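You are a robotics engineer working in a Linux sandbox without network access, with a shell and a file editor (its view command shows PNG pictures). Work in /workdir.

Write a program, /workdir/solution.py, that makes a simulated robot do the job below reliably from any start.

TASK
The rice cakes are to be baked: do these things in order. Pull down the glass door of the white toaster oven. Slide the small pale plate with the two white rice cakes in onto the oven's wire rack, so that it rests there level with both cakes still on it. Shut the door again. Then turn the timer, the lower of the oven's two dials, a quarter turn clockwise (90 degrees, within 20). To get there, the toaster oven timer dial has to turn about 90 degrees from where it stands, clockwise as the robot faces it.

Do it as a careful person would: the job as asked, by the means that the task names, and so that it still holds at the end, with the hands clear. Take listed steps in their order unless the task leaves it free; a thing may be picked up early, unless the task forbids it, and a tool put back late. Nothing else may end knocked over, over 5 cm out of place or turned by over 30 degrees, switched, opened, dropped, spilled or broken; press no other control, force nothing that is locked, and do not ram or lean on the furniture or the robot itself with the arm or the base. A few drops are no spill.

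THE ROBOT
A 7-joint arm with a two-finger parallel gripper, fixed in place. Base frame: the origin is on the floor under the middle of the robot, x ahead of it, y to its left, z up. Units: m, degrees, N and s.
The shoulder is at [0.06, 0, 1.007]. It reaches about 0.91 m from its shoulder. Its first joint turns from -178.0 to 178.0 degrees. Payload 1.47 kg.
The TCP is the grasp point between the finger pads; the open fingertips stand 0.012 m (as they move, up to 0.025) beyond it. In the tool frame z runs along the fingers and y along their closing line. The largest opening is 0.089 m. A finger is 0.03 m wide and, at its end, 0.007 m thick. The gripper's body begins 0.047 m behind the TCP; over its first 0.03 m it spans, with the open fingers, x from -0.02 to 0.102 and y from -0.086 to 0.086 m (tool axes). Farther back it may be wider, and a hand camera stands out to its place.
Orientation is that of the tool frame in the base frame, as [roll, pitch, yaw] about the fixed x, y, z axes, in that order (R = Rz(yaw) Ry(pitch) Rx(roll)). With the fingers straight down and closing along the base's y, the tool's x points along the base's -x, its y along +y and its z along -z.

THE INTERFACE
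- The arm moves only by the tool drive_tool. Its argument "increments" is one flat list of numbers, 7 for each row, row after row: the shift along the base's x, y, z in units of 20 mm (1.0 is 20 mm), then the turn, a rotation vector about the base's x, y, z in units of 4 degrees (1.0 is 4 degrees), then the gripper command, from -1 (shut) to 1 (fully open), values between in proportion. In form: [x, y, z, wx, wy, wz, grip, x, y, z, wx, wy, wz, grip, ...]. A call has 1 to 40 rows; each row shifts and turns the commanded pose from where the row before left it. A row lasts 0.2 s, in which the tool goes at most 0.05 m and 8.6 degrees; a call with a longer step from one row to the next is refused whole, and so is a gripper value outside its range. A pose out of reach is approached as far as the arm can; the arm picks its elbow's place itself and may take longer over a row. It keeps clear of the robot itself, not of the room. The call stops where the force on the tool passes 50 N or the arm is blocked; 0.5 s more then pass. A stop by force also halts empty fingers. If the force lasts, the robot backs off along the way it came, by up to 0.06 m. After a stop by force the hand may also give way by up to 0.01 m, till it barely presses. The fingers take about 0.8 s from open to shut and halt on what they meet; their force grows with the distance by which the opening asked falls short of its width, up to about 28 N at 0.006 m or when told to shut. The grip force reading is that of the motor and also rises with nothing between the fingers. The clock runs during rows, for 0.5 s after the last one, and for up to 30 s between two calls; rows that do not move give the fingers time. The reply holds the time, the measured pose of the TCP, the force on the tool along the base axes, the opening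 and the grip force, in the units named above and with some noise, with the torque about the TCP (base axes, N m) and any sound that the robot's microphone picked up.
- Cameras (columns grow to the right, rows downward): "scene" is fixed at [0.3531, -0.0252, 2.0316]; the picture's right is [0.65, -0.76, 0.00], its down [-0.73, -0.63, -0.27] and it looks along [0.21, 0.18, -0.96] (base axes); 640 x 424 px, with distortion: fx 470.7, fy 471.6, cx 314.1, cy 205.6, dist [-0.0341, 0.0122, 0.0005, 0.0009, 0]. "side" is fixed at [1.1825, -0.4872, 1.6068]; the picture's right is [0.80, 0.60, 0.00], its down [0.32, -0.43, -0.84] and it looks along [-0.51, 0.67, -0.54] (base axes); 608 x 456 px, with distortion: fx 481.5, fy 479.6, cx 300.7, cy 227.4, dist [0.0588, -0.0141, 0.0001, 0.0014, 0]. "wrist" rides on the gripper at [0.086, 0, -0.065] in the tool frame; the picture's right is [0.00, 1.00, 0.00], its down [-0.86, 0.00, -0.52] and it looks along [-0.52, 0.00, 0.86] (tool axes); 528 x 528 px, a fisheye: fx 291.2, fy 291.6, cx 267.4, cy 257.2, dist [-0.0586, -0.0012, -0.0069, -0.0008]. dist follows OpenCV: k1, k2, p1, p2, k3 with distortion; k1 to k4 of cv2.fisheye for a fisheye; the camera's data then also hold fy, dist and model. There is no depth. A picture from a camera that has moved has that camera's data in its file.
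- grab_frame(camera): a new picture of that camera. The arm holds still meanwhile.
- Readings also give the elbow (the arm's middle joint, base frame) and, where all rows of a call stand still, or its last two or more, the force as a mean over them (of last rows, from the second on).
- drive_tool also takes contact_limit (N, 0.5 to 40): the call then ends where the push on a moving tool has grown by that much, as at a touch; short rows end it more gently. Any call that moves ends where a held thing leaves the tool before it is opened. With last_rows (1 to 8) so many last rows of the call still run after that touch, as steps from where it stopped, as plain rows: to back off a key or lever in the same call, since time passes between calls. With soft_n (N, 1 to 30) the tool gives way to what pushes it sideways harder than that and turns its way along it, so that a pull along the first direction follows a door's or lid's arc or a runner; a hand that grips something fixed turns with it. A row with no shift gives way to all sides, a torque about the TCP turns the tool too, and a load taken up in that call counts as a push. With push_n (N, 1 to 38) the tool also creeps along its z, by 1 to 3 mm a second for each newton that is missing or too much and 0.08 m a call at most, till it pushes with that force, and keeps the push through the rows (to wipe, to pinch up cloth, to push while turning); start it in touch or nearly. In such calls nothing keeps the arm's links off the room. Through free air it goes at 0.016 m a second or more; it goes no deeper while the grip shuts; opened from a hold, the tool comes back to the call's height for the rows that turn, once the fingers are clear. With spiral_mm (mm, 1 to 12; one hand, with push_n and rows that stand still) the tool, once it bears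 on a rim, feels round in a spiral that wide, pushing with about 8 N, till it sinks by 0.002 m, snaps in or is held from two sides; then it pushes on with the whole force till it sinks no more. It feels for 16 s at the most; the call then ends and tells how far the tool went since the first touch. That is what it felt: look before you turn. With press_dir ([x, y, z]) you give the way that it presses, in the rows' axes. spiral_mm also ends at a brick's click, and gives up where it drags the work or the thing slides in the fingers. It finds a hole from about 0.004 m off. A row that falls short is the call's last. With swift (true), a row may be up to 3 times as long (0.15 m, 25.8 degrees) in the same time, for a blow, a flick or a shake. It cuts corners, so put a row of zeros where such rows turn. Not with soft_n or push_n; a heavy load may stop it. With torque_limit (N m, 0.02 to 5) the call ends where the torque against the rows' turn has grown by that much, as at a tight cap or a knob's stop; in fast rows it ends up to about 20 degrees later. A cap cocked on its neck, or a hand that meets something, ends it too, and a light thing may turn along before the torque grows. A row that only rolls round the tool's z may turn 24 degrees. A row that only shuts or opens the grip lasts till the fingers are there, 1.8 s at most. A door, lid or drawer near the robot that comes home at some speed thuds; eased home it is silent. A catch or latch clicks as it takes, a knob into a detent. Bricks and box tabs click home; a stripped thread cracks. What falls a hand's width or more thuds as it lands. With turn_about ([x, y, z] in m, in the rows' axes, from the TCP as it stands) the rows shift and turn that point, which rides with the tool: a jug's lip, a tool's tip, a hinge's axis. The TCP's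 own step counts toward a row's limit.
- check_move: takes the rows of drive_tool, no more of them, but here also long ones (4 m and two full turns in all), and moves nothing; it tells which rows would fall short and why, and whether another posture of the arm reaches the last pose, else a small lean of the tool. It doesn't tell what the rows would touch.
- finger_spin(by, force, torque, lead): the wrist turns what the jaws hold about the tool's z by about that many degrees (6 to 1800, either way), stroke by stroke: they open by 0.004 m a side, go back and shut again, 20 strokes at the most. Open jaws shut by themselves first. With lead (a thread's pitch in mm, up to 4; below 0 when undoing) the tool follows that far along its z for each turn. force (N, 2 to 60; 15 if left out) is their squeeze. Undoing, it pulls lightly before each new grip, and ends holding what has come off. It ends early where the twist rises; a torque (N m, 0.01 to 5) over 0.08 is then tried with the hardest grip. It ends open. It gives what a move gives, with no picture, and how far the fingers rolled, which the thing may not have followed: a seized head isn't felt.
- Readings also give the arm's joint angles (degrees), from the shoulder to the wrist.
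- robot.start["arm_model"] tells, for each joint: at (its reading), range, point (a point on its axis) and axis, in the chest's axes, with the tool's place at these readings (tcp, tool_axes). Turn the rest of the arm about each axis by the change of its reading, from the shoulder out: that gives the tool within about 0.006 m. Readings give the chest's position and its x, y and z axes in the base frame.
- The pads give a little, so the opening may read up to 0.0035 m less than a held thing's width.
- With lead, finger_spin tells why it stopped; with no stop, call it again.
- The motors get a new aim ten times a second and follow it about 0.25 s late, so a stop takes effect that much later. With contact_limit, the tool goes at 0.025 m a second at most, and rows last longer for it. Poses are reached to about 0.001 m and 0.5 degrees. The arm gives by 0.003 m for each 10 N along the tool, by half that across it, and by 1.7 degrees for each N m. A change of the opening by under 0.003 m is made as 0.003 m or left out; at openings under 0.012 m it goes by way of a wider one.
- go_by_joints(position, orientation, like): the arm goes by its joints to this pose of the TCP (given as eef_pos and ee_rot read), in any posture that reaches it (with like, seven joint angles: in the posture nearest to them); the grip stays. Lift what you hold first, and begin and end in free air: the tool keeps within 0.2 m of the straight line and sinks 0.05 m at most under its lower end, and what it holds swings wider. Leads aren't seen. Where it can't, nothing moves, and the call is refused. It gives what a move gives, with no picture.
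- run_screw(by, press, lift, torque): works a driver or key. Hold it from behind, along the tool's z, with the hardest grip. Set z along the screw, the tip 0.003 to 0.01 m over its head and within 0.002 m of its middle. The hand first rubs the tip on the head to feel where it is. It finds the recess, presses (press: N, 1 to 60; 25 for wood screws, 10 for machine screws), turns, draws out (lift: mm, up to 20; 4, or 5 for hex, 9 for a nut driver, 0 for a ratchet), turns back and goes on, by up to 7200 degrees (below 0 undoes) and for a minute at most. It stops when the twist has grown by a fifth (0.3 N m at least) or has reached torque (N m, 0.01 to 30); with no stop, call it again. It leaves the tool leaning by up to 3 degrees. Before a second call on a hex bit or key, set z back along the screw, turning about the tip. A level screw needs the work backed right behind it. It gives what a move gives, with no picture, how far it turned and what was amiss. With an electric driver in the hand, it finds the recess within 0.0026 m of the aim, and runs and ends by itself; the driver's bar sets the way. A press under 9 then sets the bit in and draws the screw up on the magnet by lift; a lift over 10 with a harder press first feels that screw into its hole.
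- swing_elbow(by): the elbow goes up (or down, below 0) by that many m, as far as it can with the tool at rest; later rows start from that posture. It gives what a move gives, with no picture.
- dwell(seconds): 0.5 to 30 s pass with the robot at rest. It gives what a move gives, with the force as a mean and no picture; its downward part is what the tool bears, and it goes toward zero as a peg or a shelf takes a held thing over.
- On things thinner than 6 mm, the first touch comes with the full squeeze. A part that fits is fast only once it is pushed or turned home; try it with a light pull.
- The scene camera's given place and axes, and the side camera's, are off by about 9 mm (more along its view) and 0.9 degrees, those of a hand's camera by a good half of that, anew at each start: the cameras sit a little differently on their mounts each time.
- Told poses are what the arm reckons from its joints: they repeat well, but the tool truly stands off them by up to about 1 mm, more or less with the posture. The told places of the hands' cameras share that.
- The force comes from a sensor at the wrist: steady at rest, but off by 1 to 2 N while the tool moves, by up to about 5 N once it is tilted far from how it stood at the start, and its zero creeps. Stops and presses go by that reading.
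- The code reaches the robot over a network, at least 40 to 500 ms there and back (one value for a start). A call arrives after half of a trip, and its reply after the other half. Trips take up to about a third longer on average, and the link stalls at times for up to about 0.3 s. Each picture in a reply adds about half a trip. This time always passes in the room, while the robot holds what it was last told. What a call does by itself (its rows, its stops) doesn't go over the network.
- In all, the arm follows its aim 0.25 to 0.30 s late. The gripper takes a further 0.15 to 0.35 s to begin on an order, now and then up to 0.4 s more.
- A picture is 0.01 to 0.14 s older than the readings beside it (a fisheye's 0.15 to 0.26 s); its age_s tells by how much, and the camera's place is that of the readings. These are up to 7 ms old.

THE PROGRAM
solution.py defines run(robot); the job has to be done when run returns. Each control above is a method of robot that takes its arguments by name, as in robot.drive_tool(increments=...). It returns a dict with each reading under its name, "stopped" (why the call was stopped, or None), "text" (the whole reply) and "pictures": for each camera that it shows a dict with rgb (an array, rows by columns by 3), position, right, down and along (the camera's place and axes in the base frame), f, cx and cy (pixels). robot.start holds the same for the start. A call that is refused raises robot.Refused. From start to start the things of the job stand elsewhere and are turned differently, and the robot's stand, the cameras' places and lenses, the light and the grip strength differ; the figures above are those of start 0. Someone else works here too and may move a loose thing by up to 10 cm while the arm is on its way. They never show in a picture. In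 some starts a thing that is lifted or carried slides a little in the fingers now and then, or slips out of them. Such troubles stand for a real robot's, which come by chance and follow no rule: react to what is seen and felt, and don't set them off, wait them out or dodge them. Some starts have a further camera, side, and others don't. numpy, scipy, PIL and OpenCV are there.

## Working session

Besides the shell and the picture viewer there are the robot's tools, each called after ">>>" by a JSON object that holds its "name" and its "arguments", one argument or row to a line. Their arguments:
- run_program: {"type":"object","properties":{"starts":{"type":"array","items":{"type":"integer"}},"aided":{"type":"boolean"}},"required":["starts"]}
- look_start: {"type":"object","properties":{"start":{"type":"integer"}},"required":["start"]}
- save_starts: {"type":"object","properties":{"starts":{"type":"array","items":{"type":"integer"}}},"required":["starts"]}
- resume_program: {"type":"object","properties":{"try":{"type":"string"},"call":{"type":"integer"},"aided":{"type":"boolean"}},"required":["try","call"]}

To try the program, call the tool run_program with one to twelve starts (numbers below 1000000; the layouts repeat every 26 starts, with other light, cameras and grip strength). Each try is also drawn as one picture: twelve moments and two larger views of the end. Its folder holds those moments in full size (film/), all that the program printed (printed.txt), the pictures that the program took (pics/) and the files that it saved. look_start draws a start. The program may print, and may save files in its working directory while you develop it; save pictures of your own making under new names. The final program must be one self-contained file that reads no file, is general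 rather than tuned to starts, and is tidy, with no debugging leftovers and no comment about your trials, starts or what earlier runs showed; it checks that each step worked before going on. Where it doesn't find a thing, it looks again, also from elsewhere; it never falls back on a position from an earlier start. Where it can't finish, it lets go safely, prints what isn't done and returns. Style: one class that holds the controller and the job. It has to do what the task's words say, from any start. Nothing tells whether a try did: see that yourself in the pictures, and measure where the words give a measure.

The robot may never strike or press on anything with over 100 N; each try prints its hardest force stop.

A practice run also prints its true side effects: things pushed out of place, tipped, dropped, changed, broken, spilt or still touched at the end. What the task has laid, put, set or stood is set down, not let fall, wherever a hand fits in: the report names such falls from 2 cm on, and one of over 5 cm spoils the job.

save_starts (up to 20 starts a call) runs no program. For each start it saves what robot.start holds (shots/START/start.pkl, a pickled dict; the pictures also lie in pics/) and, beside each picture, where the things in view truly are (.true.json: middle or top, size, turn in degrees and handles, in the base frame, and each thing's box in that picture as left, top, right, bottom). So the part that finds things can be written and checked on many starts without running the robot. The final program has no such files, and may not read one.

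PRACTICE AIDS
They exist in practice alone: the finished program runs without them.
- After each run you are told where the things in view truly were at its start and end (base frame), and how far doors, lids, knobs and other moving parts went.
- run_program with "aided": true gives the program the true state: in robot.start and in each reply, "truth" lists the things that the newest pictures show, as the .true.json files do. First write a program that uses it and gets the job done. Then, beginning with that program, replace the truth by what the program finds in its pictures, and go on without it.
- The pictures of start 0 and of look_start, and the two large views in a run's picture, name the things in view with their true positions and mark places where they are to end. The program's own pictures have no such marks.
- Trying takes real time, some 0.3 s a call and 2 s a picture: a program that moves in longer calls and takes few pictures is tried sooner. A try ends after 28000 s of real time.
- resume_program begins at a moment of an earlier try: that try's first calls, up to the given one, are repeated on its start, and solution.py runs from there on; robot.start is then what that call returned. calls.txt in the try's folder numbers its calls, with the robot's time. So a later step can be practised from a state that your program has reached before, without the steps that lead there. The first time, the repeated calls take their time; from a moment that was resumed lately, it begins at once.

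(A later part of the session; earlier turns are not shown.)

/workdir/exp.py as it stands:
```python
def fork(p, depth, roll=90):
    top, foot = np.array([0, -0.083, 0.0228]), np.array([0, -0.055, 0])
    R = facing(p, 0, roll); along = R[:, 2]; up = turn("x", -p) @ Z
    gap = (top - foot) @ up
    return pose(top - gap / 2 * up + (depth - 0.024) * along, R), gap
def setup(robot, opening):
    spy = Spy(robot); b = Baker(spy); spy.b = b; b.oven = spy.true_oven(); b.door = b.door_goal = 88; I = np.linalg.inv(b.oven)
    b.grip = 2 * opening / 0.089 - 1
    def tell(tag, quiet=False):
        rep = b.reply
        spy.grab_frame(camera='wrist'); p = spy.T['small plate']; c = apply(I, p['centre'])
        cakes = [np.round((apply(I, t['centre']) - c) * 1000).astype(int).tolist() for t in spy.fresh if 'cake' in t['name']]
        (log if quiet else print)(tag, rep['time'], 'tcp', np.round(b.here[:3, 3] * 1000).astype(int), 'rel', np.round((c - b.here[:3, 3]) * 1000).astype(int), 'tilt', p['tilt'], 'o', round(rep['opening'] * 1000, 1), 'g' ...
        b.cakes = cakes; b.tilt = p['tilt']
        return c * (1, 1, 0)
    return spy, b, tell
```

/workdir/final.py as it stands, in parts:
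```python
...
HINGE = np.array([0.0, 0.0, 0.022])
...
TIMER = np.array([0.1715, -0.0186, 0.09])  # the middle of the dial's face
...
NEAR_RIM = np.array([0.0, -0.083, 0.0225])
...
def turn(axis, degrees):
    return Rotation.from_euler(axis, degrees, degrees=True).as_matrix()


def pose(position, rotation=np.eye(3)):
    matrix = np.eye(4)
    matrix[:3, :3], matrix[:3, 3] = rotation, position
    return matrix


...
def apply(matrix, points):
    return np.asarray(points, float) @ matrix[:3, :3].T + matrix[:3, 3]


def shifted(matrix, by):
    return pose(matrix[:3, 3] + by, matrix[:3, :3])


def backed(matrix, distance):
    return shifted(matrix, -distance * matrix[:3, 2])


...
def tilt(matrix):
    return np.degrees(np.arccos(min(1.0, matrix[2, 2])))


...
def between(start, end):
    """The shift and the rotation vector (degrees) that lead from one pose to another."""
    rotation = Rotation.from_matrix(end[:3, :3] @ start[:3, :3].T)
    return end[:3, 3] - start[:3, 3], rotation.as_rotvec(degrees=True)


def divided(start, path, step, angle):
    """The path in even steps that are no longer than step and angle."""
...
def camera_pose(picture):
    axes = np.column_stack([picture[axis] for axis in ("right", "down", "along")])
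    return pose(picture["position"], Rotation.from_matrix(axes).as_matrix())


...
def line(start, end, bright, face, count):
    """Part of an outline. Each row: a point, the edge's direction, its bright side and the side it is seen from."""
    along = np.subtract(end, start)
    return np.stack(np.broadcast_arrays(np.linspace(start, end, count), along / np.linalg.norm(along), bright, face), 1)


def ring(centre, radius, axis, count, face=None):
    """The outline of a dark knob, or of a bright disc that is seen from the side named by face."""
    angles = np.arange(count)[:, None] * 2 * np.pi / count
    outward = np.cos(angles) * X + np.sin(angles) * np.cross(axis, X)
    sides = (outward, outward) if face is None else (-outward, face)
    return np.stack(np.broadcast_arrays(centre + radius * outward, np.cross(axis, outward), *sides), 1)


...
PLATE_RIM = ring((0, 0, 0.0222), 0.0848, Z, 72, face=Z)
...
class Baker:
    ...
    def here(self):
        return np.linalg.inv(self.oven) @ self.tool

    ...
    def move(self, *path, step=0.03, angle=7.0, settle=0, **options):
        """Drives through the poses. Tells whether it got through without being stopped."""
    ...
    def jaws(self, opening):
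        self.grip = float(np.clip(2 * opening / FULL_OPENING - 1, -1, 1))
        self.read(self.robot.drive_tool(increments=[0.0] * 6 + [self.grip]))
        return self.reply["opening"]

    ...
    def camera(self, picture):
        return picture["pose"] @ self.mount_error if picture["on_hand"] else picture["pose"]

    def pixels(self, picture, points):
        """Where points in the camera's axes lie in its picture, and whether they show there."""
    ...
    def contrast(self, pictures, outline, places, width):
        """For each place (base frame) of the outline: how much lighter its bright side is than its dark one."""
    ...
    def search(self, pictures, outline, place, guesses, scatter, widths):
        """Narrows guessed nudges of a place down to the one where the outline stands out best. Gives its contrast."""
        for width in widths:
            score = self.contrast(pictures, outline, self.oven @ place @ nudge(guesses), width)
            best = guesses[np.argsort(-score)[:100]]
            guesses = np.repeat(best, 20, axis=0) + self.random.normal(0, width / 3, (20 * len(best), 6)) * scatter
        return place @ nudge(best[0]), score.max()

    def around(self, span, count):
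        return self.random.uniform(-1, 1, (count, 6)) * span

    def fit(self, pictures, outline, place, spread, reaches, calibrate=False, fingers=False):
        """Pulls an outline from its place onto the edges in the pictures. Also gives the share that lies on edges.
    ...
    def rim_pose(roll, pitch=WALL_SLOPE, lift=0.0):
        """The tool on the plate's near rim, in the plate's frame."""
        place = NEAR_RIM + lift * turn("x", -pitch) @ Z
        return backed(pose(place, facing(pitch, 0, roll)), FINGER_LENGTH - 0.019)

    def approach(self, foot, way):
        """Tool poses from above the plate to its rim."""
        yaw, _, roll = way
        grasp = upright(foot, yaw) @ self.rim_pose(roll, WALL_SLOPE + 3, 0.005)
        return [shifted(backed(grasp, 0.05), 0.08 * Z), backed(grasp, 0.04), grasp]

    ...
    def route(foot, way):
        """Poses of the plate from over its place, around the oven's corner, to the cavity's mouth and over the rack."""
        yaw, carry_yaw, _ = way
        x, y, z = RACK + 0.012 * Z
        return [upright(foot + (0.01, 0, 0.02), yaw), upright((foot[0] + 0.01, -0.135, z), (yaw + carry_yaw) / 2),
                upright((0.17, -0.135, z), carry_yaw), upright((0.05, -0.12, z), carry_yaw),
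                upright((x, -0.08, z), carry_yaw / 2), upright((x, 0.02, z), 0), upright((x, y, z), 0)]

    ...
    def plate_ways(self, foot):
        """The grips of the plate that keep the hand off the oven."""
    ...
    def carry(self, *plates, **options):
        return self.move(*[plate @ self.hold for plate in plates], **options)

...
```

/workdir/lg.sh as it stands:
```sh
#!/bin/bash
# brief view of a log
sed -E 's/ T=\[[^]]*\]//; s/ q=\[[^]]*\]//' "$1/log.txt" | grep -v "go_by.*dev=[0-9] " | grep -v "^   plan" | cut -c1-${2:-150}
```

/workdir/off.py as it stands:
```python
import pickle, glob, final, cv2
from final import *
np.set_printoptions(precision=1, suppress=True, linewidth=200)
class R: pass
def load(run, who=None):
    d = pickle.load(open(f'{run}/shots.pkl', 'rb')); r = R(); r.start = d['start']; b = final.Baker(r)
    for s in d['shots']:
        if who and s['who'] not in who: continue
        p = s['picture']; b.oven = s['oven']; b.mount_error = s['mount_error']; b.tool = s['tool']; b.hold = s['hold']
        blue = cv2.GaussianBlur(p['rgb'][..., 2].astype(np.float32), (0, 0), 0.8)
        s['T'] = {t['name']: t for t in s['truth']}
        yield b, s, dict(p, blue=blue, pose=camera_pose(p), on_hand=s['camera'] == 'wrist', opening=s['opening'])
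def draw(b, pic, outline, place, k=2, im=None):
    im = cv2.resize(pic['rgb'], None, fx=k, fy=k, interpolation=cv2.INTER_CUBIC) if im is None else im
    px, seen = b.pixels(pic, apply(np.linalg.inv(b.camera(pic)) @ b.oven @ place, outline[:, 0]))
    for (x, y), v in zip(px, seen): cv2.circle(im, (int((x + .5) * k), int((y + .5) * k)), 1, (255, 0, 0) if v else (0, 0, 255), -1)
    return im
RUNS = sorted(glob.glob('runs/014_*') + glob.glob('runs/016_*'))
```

View /tmp/m.png

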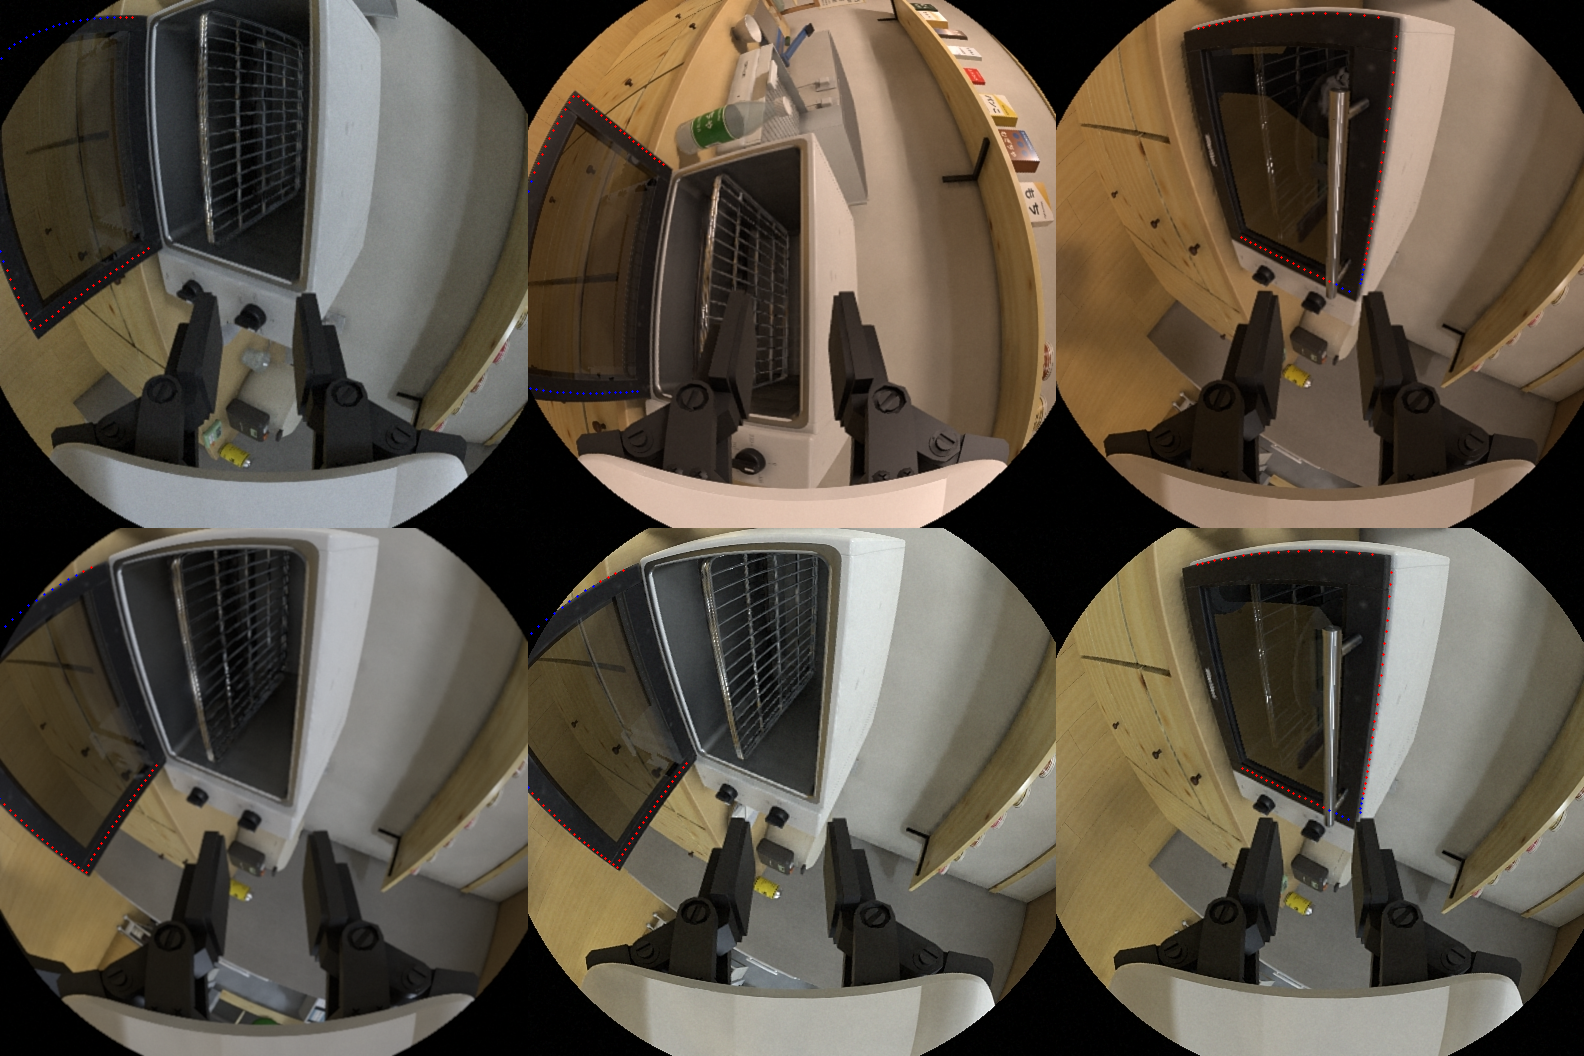

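```bash
cd /workdir && export OMP_NUM_THREADS=1 && cat > t14.py <<'E'
from off import *
data=[]
for run in RUNS:
    for b, s, pic in load(run, ['swing_door']):
        import copy; data.append((copy.copy(b), s['T']['toaster oven door']['now'], pic, run))
def mkdoor(xl,xr,ys,yt,zt):
    return np.vstack([line((xl, ys, 0.02), (xl, ys, 0.21), -X, X, 20), line((xr, ys, 0.02), (xr, ys, 0.21), X, -X, 20),
                  line((-0.19, yt, zt), (0.12, yt, zt), Z, Y+Z, 30)])
def sc(p,sel): return np.mean([b.contrast([pic], mkdoor(*p), (b.oven @ pose(HINGE, turn('x', a)))[None], 0.002)[0] for b,a,pic,_ in data if sel(a)])
for name,sel in (('open',lambda a:a>40),('shut',lambda a:a<40),('all',lambda a:True)):
    p=np.array([-0.204,0.133,0.004,0.0139,0.22])
    for it in range(3):
        for k in range(5):
            c=[p+np.eye(5)[k]*d for d in np.arange(-0.012,0.0121,0.001)]; v=ndimage.gaussian_filter1d(np.array([sc(q,sel) for q in c]),1); p=c[int(np.argmax(v))]
    print(name,p*1000,sc(p,sel))
D=mkdoor(*p)
for b,a,pic,run in data:
    out=[]
    for guess in (0,4,10,78,88):
        P,sup=b.fit([pic],D,pose(HINGE,turn('x',guess)),(0,0,0,3,0,0),(8,5,3))
        out.append(f"{np.degrees(np.arctan2(-P[1,2],P[2,2])):5.1f}/{sup:.2f}")
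    print(run,a,*out)
E
python3 t14.py
```

```text
open [-205.   129.     4.     2.9  224. ] 0.24435624
shut [-205.   131.    -3.    15.9  220. ] 0.49015027
all [-205.   129.     4.     9.9  223. ] 0.27967417
runs/014_start0 88.0  -1.6/0.60  -1.6/0.70   3.3/0.20  87.8/0.97  87.7/0.97
runs/014_start6 88.0  -2.9/0.50  -3.7/0.45   3.3/0.25  79.5/0.06  88.4/1.00
runs/014_start6 -0.0   4.2/0.25   4.2/0.25   6.9/0.30  74.5/0.19  88.7/0.15
runs/016_start1 88.0  -3.8/0.43   7.3/0.25   7.4/0.25  87.7/0.95  87.7/0.98
runs/016_start1 -0.0   2.9/0.71   2.9/0.79   5.2/0.43  75.5/0.04  80.4/0.06
runs/016_start13 88.0  -5.0/0.45   2.1/0.50   2.1/0.60  88.0/1.00  88.0/1.00
runs/016_start13 -0.0   4.3/0.25   5.5/0.30   6.3/0.25  73.2/0.13  88.0/0.18
runs/016_start2 88.0  -3.5/0.55  -3.5/0.45   7.2/0.20  87.8/0.97  87.9/0.97
runs/016_start2 -0.0   2.9/0.62   2.9/0.67   5.6/0.30  76.4/0.09  82.9/0.02
runs/016_start3 88.0  -3.4/0.50   6.1/0.20   7.6/0.20  87.6/1.00  87.9/1.00
runs/016_start4 88.0  -4.4/0.60  -0.9/1.00   9.8/0.10  87.8/1.00  87.8/1.00
runs/016_start8 88.0  -4.5/0.55  -1.4/0.70   9.7/0.15  88.0/1.00  88.0/1.00
runs/016_start8 -0.0   5.3/0.30   5.4/0.30   7.2/0.20  75.9/0.08  90.3/0.17
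```

```bash
cd /workdir && export OMP_NUM_THREADS=1 && cat > t14.py <<'E'
from off import *
import copy
data=[]
for run in RUNS:
    for b, s, pic in load(run, ['swing_door']):
        data.append((copy.copy(b), s['T']['toaster oven door']['now'], pic, run))
D=np.vstack([line((-0.19, 0.004, 0.224), (0.12, 0.004, 0.224), Z, Y + Z, 30),
   *[line((x, y, 0.02), (x, y, 0.21), x * X / abs(x), y * Y, 15) for x in (-0.2045, 0.1295) for y in (-0.005, 0.004)]])
D[:30,3]=-Z*0+np.array([0,0.6,1])
for b,a,pic,run in data:
    out=[]
    eye=apply(np.linalg.inv(b.oven@pose(HINGE,turn('x',a))),pic['pose'][:3,3])
    E=D.copy(); E[:30,3]=eye-E[:30,0]
    for guess in (0,4,10,20,78,88):
        P,sup=b.fit([pic],E,pose(HINGE,turn('x',guess)),(0,0,0,3,0,0),(8,5,3))
        out.append(f"{np.degrees(np.arctan2(-P[1,2],P[2,2])):5.1f}/{sup:.2f}")
    print(run,a,*out,eye*1000)
E
python3 t14.py
```

```text
runs/014_start0 88.0  -5.4/0.25   0.1/0.35  11.4/0.05  19.2/0.10  87.9/0.96  88.0/0.96 [-68.8 292.4 236.1]
runs/014_start6 88.0  -9.8/0.30  -1.5/0.50  10.4/0.10  21.2/0.15  88.0/1.00  88.0/1.00 [ 34.7 294.9 281.4]
runs/014_start6 -0.0  -0.0/0.84  -0.0/0.84  11.3/0.36  19.0/0.52  72.1/0.22  88.5/0.17 [-218.3 -196.6  283.1]
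runs/016_start1 88.0  -6.0/0.25   5.6/0.25   6.7/0.10  22.4/0.15  87.6/1.00  87.7/1.00 [-18.9 300.7 264.8]
runs/016_start1 -0.0  -0.4/1.00  -0.4/1.00  10.2/0.19  18.7/0.45  71.3/0.14  88.0/0.00 [ -27.4 -247.   312.1]
runs/016_start13 88.0  -1.1/0.48   3.7/0.38   8.5/0.26  20.5/0.18  88.1/1.00  88.2/1.00 [-233.5  261.3  175.8]
runs/016_start13 -0.0   0.8/0.84   0.8/0.86  11.6/0.33  19.2/0.46  71.2/0.17  88.2/0.20 [-217.4 -196.1  282.4]
runs/016_start2 88.0 -10.3/0.20   6.5/0.15   7.2/0.20  22.1/0.10  87.8/0.96  87.8/0.96 [-19.3 300.4 264.8]
runs/016_start2 -0.0  -0.2/1.00  -0.2/1.00  10.4/0.08  18.8/0.49  77.9/0.05  80.1/0.05 [ -27.3 -246.9  313.1]
runs/016_start3 88.0  -7.0/0.20   5.0/0.20  11.6/0.10  21.4/0.10  86.7/0.75  86.7/0.75 [-19.1 300.9 264.2]
runs/016_start4 88.0  -3.8/0.39   8.6/0.20   8.6/0.24  21.5/0.23  77.5/0.47  88.0/1.00 [-221.9  271.6  201.8]
runs/016_start8 88.0   3.7/0.34   8.1/0.55   8.2/0.57  21.2/0.28  79.1/0.51  88.2/1.00 [-223.   271.9  200.5]
runs/016_start8 -0.0   1.8/0.76   1.8/0.76  11.0/0.16  19.5/0.48  74.5/0.10  90.3/0.16 [-218.8 -196.2  282.4]
```

```bash
cd /workdir && export OMP_NUM_THREADS=1 && cat > t15.py <<'E'
from off import *
ims=[]
def mark(z0,z1,y=-0.0134): return np.vstack([line((s * 0.0013, y, z0), (s * 0.0013, y, z1), -s * X, -Y, 12) for s in (-1, 1)])
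RING=ring((0,0.0119,0.0004),0.0148,Y,24)
for run in RUNS:
    for b, s, pic in load(run, ['set_timer']):
        out=[]; true=s['T']['toaster oven timer dial']['now']
        for M in (mark(0.005,0.013),mark(0.007,0.014)):
            O=np.vstack([M,RING])
            place, score = b.search([pic], O, pose(TIMER), b.around((0.002, 0, 0.002, 0, 180, 0), 8000), (0.5, 0, 0.5, 0, 3000, 0), (0.0015, 0.0013, 0.0013))
            p2,sup=b.fit([pic],O,place,(0.002,0,0.002,0,10,0),(3,2))
            out+=[np.degrees(np.arctan2(place[0, 2], place[2, 2])).round(1), round(score, 2), np.degrees(np.arctan2(p2[0, 2], p2[2, 2])).round(1), round(sup,2), (p2[:3,3]-TIMER)*1000,'|']
        print(run,true,*out)
        im=draw(b,pic,O,pose(TIMER,turn('y',true)),6); c=b.pixels(pic,apply(np.linalg.inv(b.camera(pic))@b.oven,TIMER))[0]*6; x,y=c.astype(int)
        ims.append(im[y-200:y+200,x-200:x+200])
cv2.imwrite('/tmp/m.png', np.vstack([np.hstack(ims[0::2]), np.hstack(ims[1::2])])[..., ::-1])
E
python3 t15.py
```

```text
runs/016_start1 0.0 -2.5 0.56 0.7 1.0 [0.  0.  1.1] | -3.8 0.6 -0.2 1.0 [0.2 0.  1.2] |
runs/016_start1 92.6 92.9 0.68 92.5 1.0 [ 0.7  0.  -0. ] | 92.5 0.68 92.6 1.0 [ 0.7  0.  -0. ] |
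runs/016_start13 0.0 1.2 0.49 0.4 1.0 [ 0.4  0.  -0. ] | 1.4 0.52 0.2 1.0 [ 0.5  0.  -0. ] |
runs/016_start13 92.6 93.4 0.63 93.7 1.0 [ 1.1  0.  -0.3] | 94.1 0.64 93.2 1.0 [ 1.1  0.  -0.3] |
runs/016_start2 0.0 2.3 0.51 0.9 1.0 [0.7 0.  0.5] | 0.5 0.55 0.8 1.0 [0.8 0.  0.5] |
runs/016_start2 92.8 93.4 0.64 93.4 0.97 [ 0.5  0.  -1.1] | 93.1 0.66 91.9 0.97 [ 0.5  0.  -1.1] |
runs/016_start8 0.0 -1.2 0.54 -1.1 1.0 [-0.   0.   0.4] | -0.1 0.57 -0.5 1.0 [-0.2  0.   0.4] |
runs/016_start8 92.5 93.3 0.67 91.9 1.0 [ 0.7  0.  -0.7] | 93.6 0.68 91.3 1.0 [ 0.7  0.  -0.8] |
```

View /tmp/m.png

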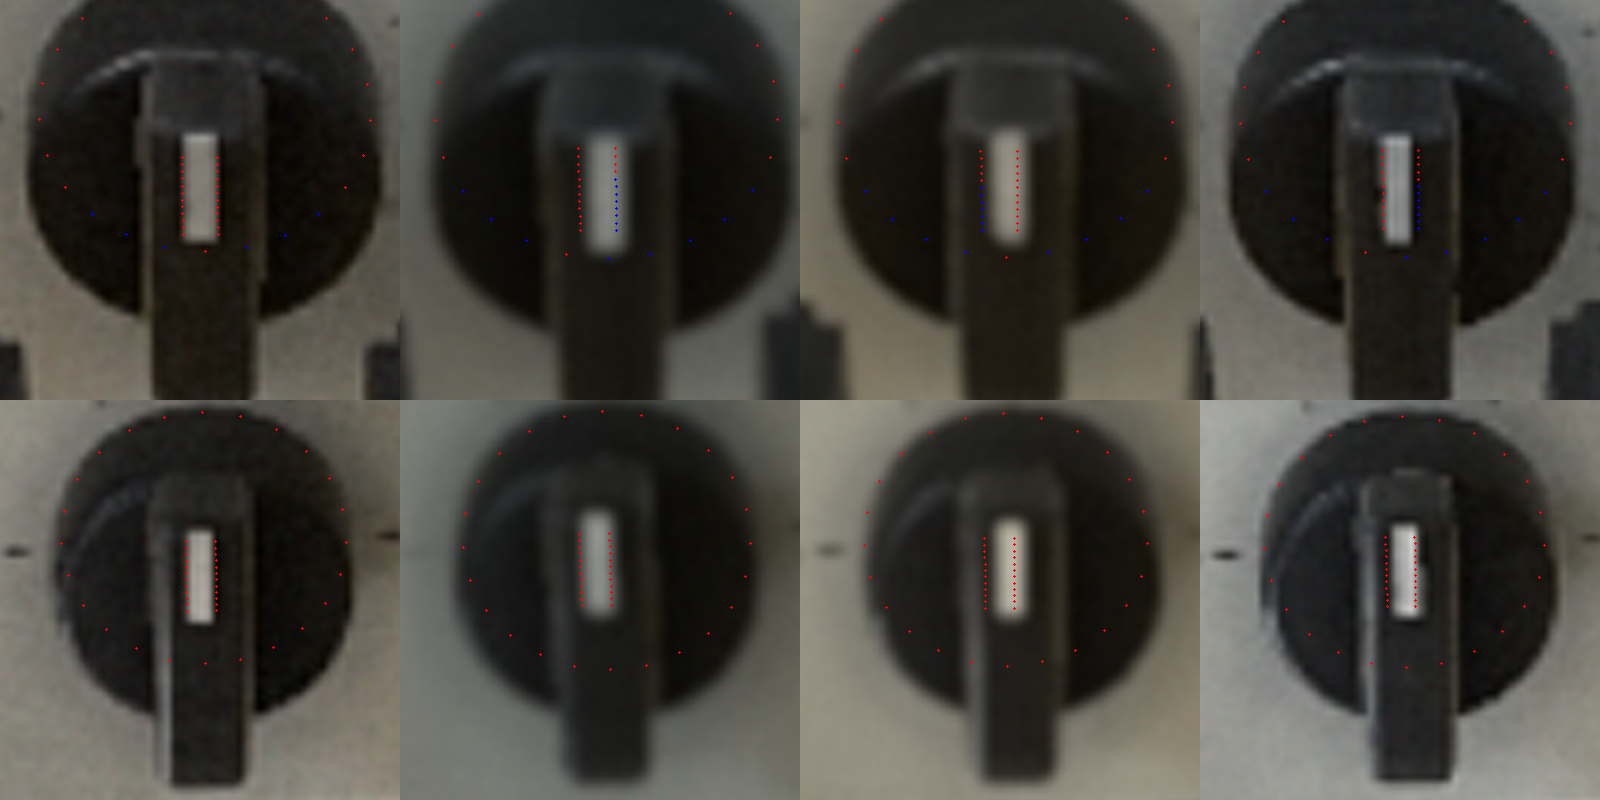

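```bash
cd /workdir && export OMP_NUM_THREADS=1 && ls runs/020_start4/pics | head -8; cat runs/020_start4/pics/$(ls runs/020_start4/pics | grep wrist.json | tail -1) | tr -d ' \n' | cut -c1-600; echo; ls runs/020_start4/pics | grep wrist.png | wc -l;  ls runs/017_start3/pics | grep wrist.png | tr '\n' ' ';  ls runs/019_start3/pics | grep wrist.png | tr '\n' ' '; ls runs/020_start4/pics | grep wrist.png | tr '\n' ' '
```

```text
103_scene.json
103_scene.png
104_wrist.json
104_wrist.png
105_wrist.json
105_wrist.png
109_wrist.json
109_wrist.png
{"position":[0.3069,-0.4643,1.0336],"right":[0.0044,0.5604,-0.8283],"down":[0.8545,0.428,0.2942],"along":[0.5194,-0.7091,-0.477],"f":291.2,"cx":267.4,"cy":257.2,"fy":291.6,"dist":[-0.0586,-0.0012,-0.0069,-0.0008],"model":"fisheye","age_s":0.242}

19
105_wrist.png 106_wrist.png 108_wrist.png 111_wrist.png 113_wrist.png 115_wrist.png 117_wrist.png 120_wrist.png 122_wrist.png 124_wrist.png 126_wrist.png 129_wrist.png 131_wrist.png 133_wrist.png 100_wrist.png 101_wrist.png 105_wrist.png 109_wrist.png 112_wrist.png 114_wrist.png 116_wrist.png 119_wrist.png 121_wrist.png 124_wrist.png 126_wrist.png 128_wrist.png 131_wrist.png 133_wrist.png 104_wrist.png 105_wrist.png 109_wrist.png 112_wrist.png 114_wrist.png 116_wrist.png 119_wrist.png 121_wrist.png 123_wrist.png 126_wrist.png 128_wrist.png 130_wrist.png 132_wrist.png 135_wrist.png 137_wrist.png 139_wrist.png 141_wrist.png 144_wrist.png 146_wrist.png 
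```

```bash
cd /workdir && export OMP_NUM_THREADS=1 && cat > t16.py <<'E'
from off import *
import json
from PIL import Image
def cases():
    for base, run, first, tilts in (('016_start3','017_start3',1,[1,1,1,1,13,12,12,12,12,12,23,23,23]),('016_start3','019_start3',3,[1]*11),('016_start4','020_start4',3,[2]+[17]*15)):
        b,s,_=list(load('runs/'+base,['check_hold']))[0]
        for f,t in zip(sorted(glob.glob(f'runs/{run}/pics/*wrist.png'))[first:],tilts):
            p=json.load(open(f[:-3]+'json')); p['rgb']=np.array(Image.open(f).convert('RGB'))
            blue = cv2.GaussianBlur(p['rgb'][..., 2].astype(np.float32), (0, 0), 0.8)
            pic=dict(p, blue=blue, pose=camera_pose(p), on_hand=True, opening=0.005); b.tool=pic['pose']@np.linalg.inv(b.mount)
            yield b,pic,t,f
    for run in RUNS:
        for b,s,pic in load(run,['check_hold']):
            if s['opening']>0.001: yield b,pic,s['T']['small plate']['tilt'],run+str(s['n'])
RIM=PLATE_RIM.copy(); RIM[:,0]-=NEAR_RIM
ims=[]
for k,(b,pic,t,f) in enumerate(cases()):
    exp=b.here@np.linalg.inv(b.rim_pose(90))@pose(NEAR_RIM)
    g=b.around((0.004,0.006,0.003,17,4,6),6000)+(0,0.003,0,-13,0,0)
    P,sc=b.search([pic],RIM,exp,g,(0.5,0.5,0.3,500,300,300),(0.012,0.008,0.005,0.004))
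    P2,sup=b.fit([pic],RIM,P,(0.003,0.004,0.002,3,3,3),(6,4,3))
    print(f[5:],t,show:=np.r_[(np.linalg.inv(exp)@P)[:3,3]*1000,between(np.eye(4),np.linalg.inv(exp)@P)[1]],round(sc,2),np.r_[(np.linalg.inv(exp)@P2)[:3,3]*1000,between(np.eye(4),np.linalg.inv(exp)@P2)[1]],round(tilt(P2),1),round(sup,2)) if k%3==0 or k>39 else None
    if k in (3,6,11,18,26,30,34,39): ims.append(draw(b,pic,RIM,P2,2)[60:860,300:760])
cv2.imwrite('/tmp/m.png', np.vstack([np.hstack(ims[:4]), np.hstack(ims[4:])])[..., ::-1])
E
python3 t16.py
```

```text
017_start3/pics/106_wrist.png 1 [-2.1 -3.8 -1.4 -0.5 -0.3 -1.4] 0.2 [-2.5 -1.6 -2.5 -0.  -0.6 -0.7] 0.4 0.98
017_start3/pics/113_wrist.png 1 [-2.7 -1.5 -2.7  0.  -0.3 -1.1] 0.21 [-2.8 -0.8 -2.9  0.  -0.6 -0.9] 0.5 0.85
017_start3/pics/120_wrist.png 12 [ -2.7   2.5  -2.7 -12.2  -0.7  -2.5] 0.23 [ -3.3   2.1  -3.2 -12.   -0.8  -1.5] 12.1 1.0
017_start3/pics/126_wrist.png 12 [ -2.   -4.4  -0.  -12.5  -1.   -1.8] 0.23 [ -2.4   1.8  -3.  -12.1  -0.7  -1. ] 12.2 1.0
017_start3/pics/133_wrist.png 23 [ -0.2   1.2  -2.1 -22.2  -1.2  -1. ] 0.19 [ -0.6   5.   -4.  -22.2  -1.   -0.4] 22.2 1.0
019_start3/pics/114_wrist.png 1 [-2.7 -1.4 -3.1 -0.3 -0.8 -1.6] 0.21 [-3.1  0.2 -3.5 -0.2 -0.6 -1. ] 0.5 0.78
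019_start3/pics/121_wrist.png 1 [-2.2 -2.8 -2.2 -0.5 -0.4 -2.2] 0.24 [-3.  -0.5 -3.2 -0.3 -0.5 -0.9] 0.5 1.0
019_start3/pics/128_wrist.png 1 [-3.  -0.6 -4.1  0.1 -0.7 -0.9] 0.37 [-3.   1.6 -4.  -0.  -0.4 -0.8] 0.2 0.93
020_start4/pics/112_wrist.png 2 [-0.  -3.  -0.1 -0.8 -0.5 -0.5] 0.17 [-0.1 -3.2  0.3 -0.7 -1.  -0.5] 1.3 0.79
020_start4/pics/119_wrist.png 17 [ -0.9  -0.8   1.6 -17.1  -0.8  -2.6] 0.2 [ -1.3   3.   -0.9 -16.9  -0.9  -1.8] 17.0 0.93
020_start4/pics/126_wrist.png 17 [ -2.8   1.1  -0.1 -16.8  -1.2  -3.2] 0.25 [ -2.8   4.9  -2.  -16.7  -1.1  -2.9] 16.7 1.0
020_start4/pics/132_wrist.png 17 [  4.5   3.1  -0.6 -16.7  -0.4   2.2] 0.27 [  4.5   3.5  -1.  -16.7  -0.1   2.2] 16.7 1.0
020_start4/pics/139_wrist.png 17 [ -5.5  -1.9   1.3 -16.2  -1.1  -4. ] 0.3 [ -5.1   0.3   0.7 -16.5  -0.9  -4.3] 16.6 0.91
020_start4/pics/146_wrist.png 17 [ -1.8   6.1  -2.  -16.2  -0.7  -4. ] 0.43 [ -2.3   9.4  -4.3 -15.9  -1.   -3. ] 16.0 0.96
014_start086 0 [-1.6  1.9 -6.6  1.6 -0.9  0.8] 0.23 [-1.5  3.2 -5.8  1.1 -0.9  0.6] 1.3 0.76
014_start089 1 [-1.6 -1.1 -4.4  0.9 -0.1  0.9] 0.49 [-1.3  1.  -4.4  0.7 -0.3  0.3] 0.7 0.98
014_start6114 2 [-3.1 -2.7 -3.3 -0.3 -1.4 -0.9] 0.18 [-3.2 -2.6 -2.9 -0.3 -1.7 -0.8] 1.9 0.65
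014_start6117 0 [-1.  -3.9 -4.3  0.3 -1.9 -0. ] 0.48 [-1.3  0.6 -4.7  0.2 -1.6  0.4] 0.5 0.96
016_start182 4 [ 5.8 -2.7 -2.2 -1.2  2.7  1. ] 0.28 [ 5.6 -2.2 -0.7 -1.8  3.2  1.5] 3.7 0.77
016_start185 1 [-1.6  0.8 -0.3 -2.4  3.5 -5.6] 0.54 [-2.5 -0.5 -0.5 -2.1  3.3 -4.5] 0.7 0.98
016_start13118 4 [-2.6  0.6 -2.5 -1.6 -3.5 -0.5] 0.19 [-3.1  1.  -2.7 -1.8 -3.7  0.3] 4.0 0.91
016_start13121 2 [-7.4  4.9 -5.2 -1.  -5.2 -5.6] 0.38 [-7.6  2.9 -5.3 -0.7 -5.8 -5.5] 2.0 0.98
016_start279 1 [-0.6 -2.9 -3.2 -0.1  1.4 -1.6] 0.24 [-0.9 -2.  -4.3  0.3  1.2 -1.1] 1.3 0.81
016_start282 4 [ 1.8 -1.9 -5.8 -2.7  0.9  0.9] 0.48 [ 1.9  3.7 -6.5 -2.9  1.6  0.6] 3.3 0.93
016_start387 1 [-2.  -2.7 -2.7  0.  -0.5 -1.7] 0.2 [-2.4 -0.9 -3.   0.1 -0.5 -1.1] 0.4 1.0
016_start3116 1 [-1.7 -3.4 -4.   0.2 -0.6 -0.2] 0.25 [-1.5  0.5 -3.8  0.   0.  -0.4] 0.3 1.0
016_start3145 1 [ 0.2 -5.1 -2.9  0.3 -0.7  0.9] 0.29 [ 0.6  0.2 -3.7  0.2 -0.   0.2] 0.1 0.96
016_start492 1 [-1.1 -2.4 -0.6 -0.9  1.5 -0.7] 0.18 [-1.3 -3.6 -0.1 -0.8  0.5 -0.5] 0.7 0.81
016_start495 18 [  1.9   5.8  -2.6 -17.5   0.4   0.5] 0.43 [  1.8   7.8  -3.6 -17.4   0.5   0.7] 16.6 0.95
016_start892 5 [-2.1 -1.5 -1.2 -1.8 -3.6  0.9] 0.25 [-2.5 -2.2 -0.9 -2.  -3.9  1.6] 4.4 0.96
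016_start896 3 [ 0.7  2.4 -5.  -1.5 -5.8 -1.3] 0.45 [ 0.3  4.  -5.4 -1.5 -6.1 -0.6] 2.3 0.93
```

View /tmp/m.png

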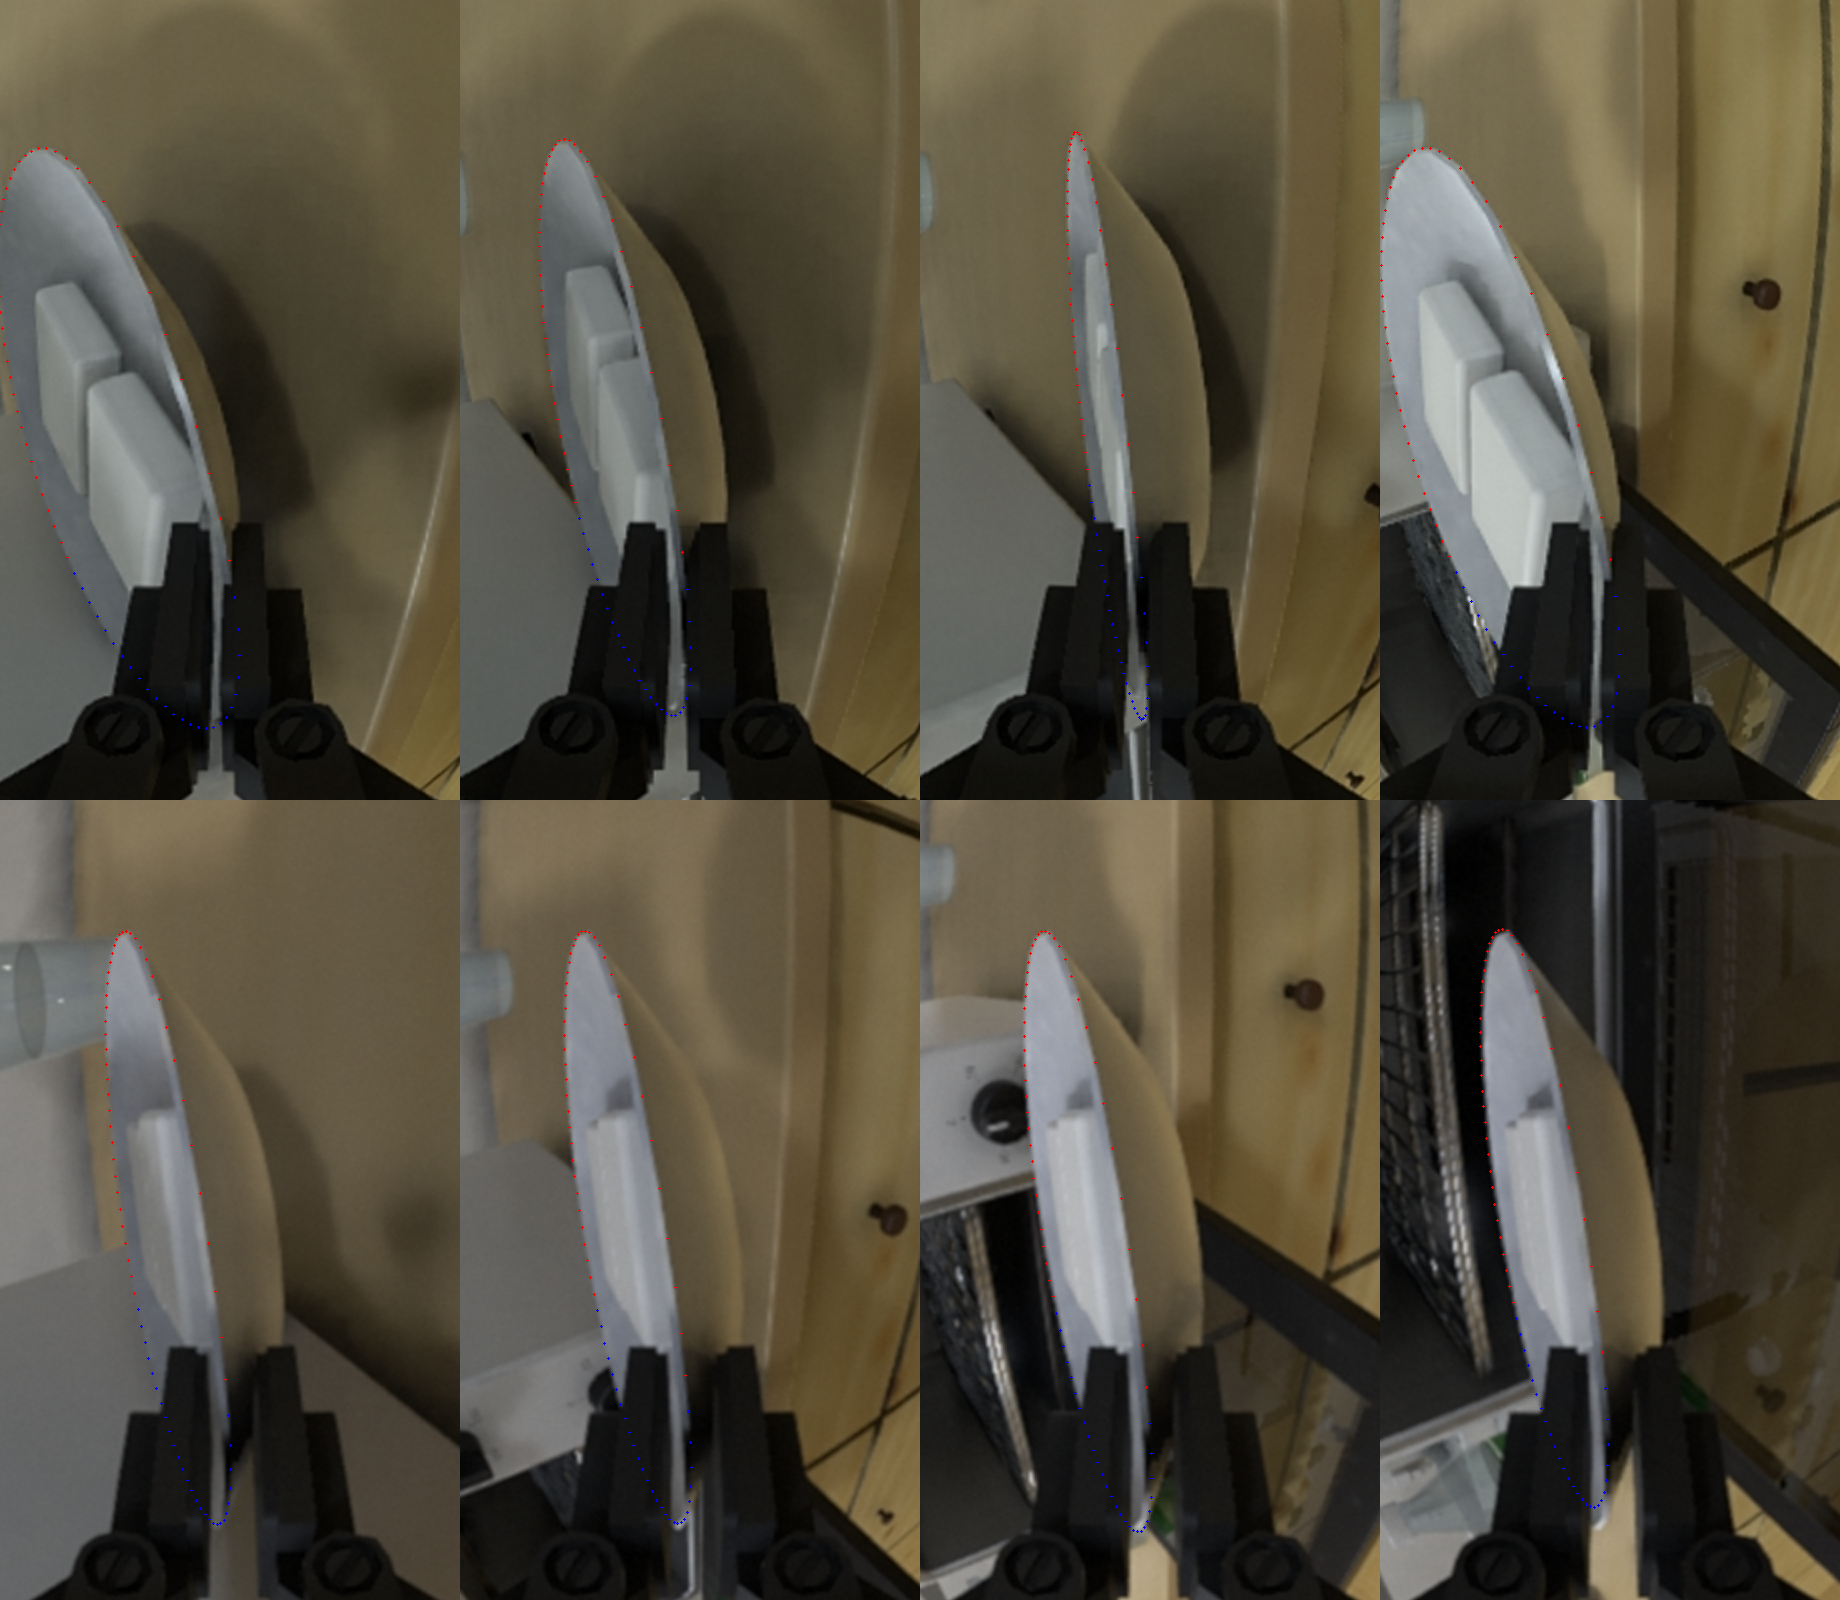

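```bash
cd /workdir && cat > body.py <<'E'
def run(robot):
    spy, b, tell = setup(robot, 0.02); found = {}
    def pinch(yaw):
        way = (yaw, 0, 90); foot = tell('0', True)
        b.move(b.approach(foot, way)[1]); b.move(b.approach(foot, way)[2], step=0.005, contact_limit=4); return foot, b.jaws(0)
    for yaw in (-15, -10, -5, 0, 5, 10, 15, 20, 25):
        found[yaw] = pinch(yaw)[1]; tell(f'yaw {yaw}', True); found[yaw] = (found[yaw] * 1000, b.tilt, spy.T['small plate']['yaw'])
        b.jaws(0.02); b.move(backed(b.here, 0.035))
    print(found)
    yaw = min(found, key=found.get); foot, _ = pinch(yaw); way = (yaw, 0, 90)
    b.hold = b.rim_pose(90); route = b.route(foot, way)
    ok = b.carry(route[0], step=0.005); tell('lift')
    for k, r in enumerate(divided(route[0], [shifted(route[0], 0.1 * Z)] + route[1:3], 0.1, 10)):
        ok = b.carry(r, step=0.01); tell(k)
        if not ok: break
E
cat final.py spy.py exp.py body.py > solution.py
```

```text
(no output)
```

>>> {"name": "resume_program", "arguments": {
  "try": "016_start4",
  "call": 85,
  "aided": true
}}

```text
start 4: the program ran to its end; ended at 181 s after 73 calls; force stops 2, the hardest at 71 N; side effects: none; picture: runs/021_start4/film.png
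truly, at the start (base frame, m): toaster oven door middle [0.388, -0.687, 0.988], turned to -0.0 degrees (shut 0.0, open 88.0); small plate middle [0.051, -0.827, 0.862], turned -71.0 degrees; toaster oven timer dial middle [0.178, -0.673, 0.94], turned to 0.0 degrees (shut 0.0, open 270.0)
truly, at the end (base frame, m): toaster oven door middle [0.388, -0.571, 0.876], turned to 88.0 degrees (shut 0.0, open 88.0); small plate middle [0.056, -0.839, 0.862], turned -71.0 degrees; toaster oven timer dial middle [0.178, -0.673, 0.94], turned to 0.0 degrees (shut 0.0, open 270.0); hard rice cake middle [0.048, -0.816, 0.862], turned -70.0 degrees; hard rice cake middle [0.063, -0.86, 0.862], turned -71.0 degrees; toaster oven temperature dial middle [0.178, -0.673, 1.035], turned to 0.0 degrees (shut 0.0, open 270.0); seasoning drawer middle [0.13, -0.831, 0.718], slid to 0.0 (shut 0.0, open 0.328); measuring jug middle [-0.01, -1.114, 0.91], turned 180.0 degrees; rice measuring cup middle [-0.266, -0.91, 0.883], turned 180.0 degrees
truly, parts that move: toaster oven door turns from 0 (shut) to 88 (open) degrees: -0 at the start, -0 to 88 on the way, 88 at the end; toaster oven timer dial turns from 0 (shut) to 270 (open) degrees: 0 at the start, 0 to 0 on the way, 0 at the end; toaster oven temperature dial turns from 0 (shut) to 270 (open) degrees: 0 at the start, 0 to 0 on the way, 0 at the end; seasoning drawer slides from 0 (shut) to 328 (open) mm: 0 at the start, 0 to 0 on the way, 0 at the end; snack drawer slides from 0 (shut) to 328 (open) mm: 0 at the start, 0 to 0 on the way, 0 at the end; kitchen timer minute key slides from 0 (shut) to 2 (open) mm: -0 at the start, -0 to -0 on the way, -0 at the end; kitchen timer seconds key slides from 0 (shut) to 2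 (open) mm: -0 at the start, -0 to -0 on the way, -0 at the end; lunch box drawer slides from 0 (shut) to 328 (open) mm: 0 at the start, 0 to 0 on the way, 0 at the end
{-15: (0.0, 0, -71.0), -10: (4.1000000000000005, 3, -69.0), -5: (5.5, 2, -69.0), 0: (6.0, 2, -70.0), 5: (5.5, 2, -71.0), 10: (4.1000000000000005, 3, -72.0), 15: (2.9, 2, -72.0), 20: (2.9, 1, -71.0), 25: (3.1, 3, -70.0)}
lift 178.7 tcp [260  45  61] rel [ 34 107 -49] tilt 0 o 2.9 g 0.0 Fz 0.7 stopped in row 5: the force on the too
0 180.9 tcp [259  50  87] rel [ 35 101 -75] tilt 0 o 0.0 g 0.0 Fz 0.3 stopped in row 5: the force on the too
```

```bash
cd /workdir && ./lg.sh runs/021_start4 210 | grep -i stopped | head; cat > body.py <<'E'
def run(robot):
    spy, b, tell = setup(robot, 0.02)
    way = (18, 0, 90); foot = tell('0', True)
    print([w[0] for w in b.plate_ways(foot) if w[1:] == (0, 90)])
    b.move(b.approach(foot, way)[1]); b.move(b.approach(foot, way)[2], step=0.005, contact_limit=4); b.jaws(0); tell('pinch')
    b.hold = b.rim_pose(90); route = b.route(foot, way)
    ok = b.carry(route[0], step=0.005); tell('lift')
    for k, r in enumerate(divided(route[0], [shifted(route[0], 0.1 * Z)] + route[1:5], 0.1, 20)):
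        ok = b.carry(r, step=0.01); tell(k)
        if not ok: break
E
cat final.py spy.py exp.py body.py > solution.py
```

```text
3 pinch:drive t=109.6 L=[269.8  35.8  48.5] F=[ 0.2 -0.1  0.1] o=20.4 stopped in row 4: the force on the tool changed by as much as was asked; the commanded pose now lies on the row's line, as far along as the 
24 pinch:drive t=133.5 L=[297.1  56.4  29.9] F=[0.3 0.7 0.5] o=19.9 stopped in row 8: the force on the tool changed by as much as was asked; the commanded pose now lies on the row's line, as far along as the to
66 pinch:drive t=175.9 L=[266.4  37.9  57.2] F=[0.1 0.5 0. ] o=19.9 stopped in row 2: the force on the tool changed by as much as was asked; the commanded pose now lies on the row's line, as far along as the to
68 run:drive t=178.7 L=[260.1  45.2  61.4] F=[ 0.  -0.8  0.7] o=2.9 stops so far: 1, the hardest at 71 N stopped in row 5: the force on the tool passed its limit at 71 N (the readings are from after the stop); 
70 run:drive t=180.9 L=[258.7  50.5  86.8] F=[ 5.6 -9.8  0.3] o=0.0 stops so far: 2, the hardest at 71 N stopped in row 5: the force on the tool passed its limit at 57 N (the readings are from after the stop); 
```

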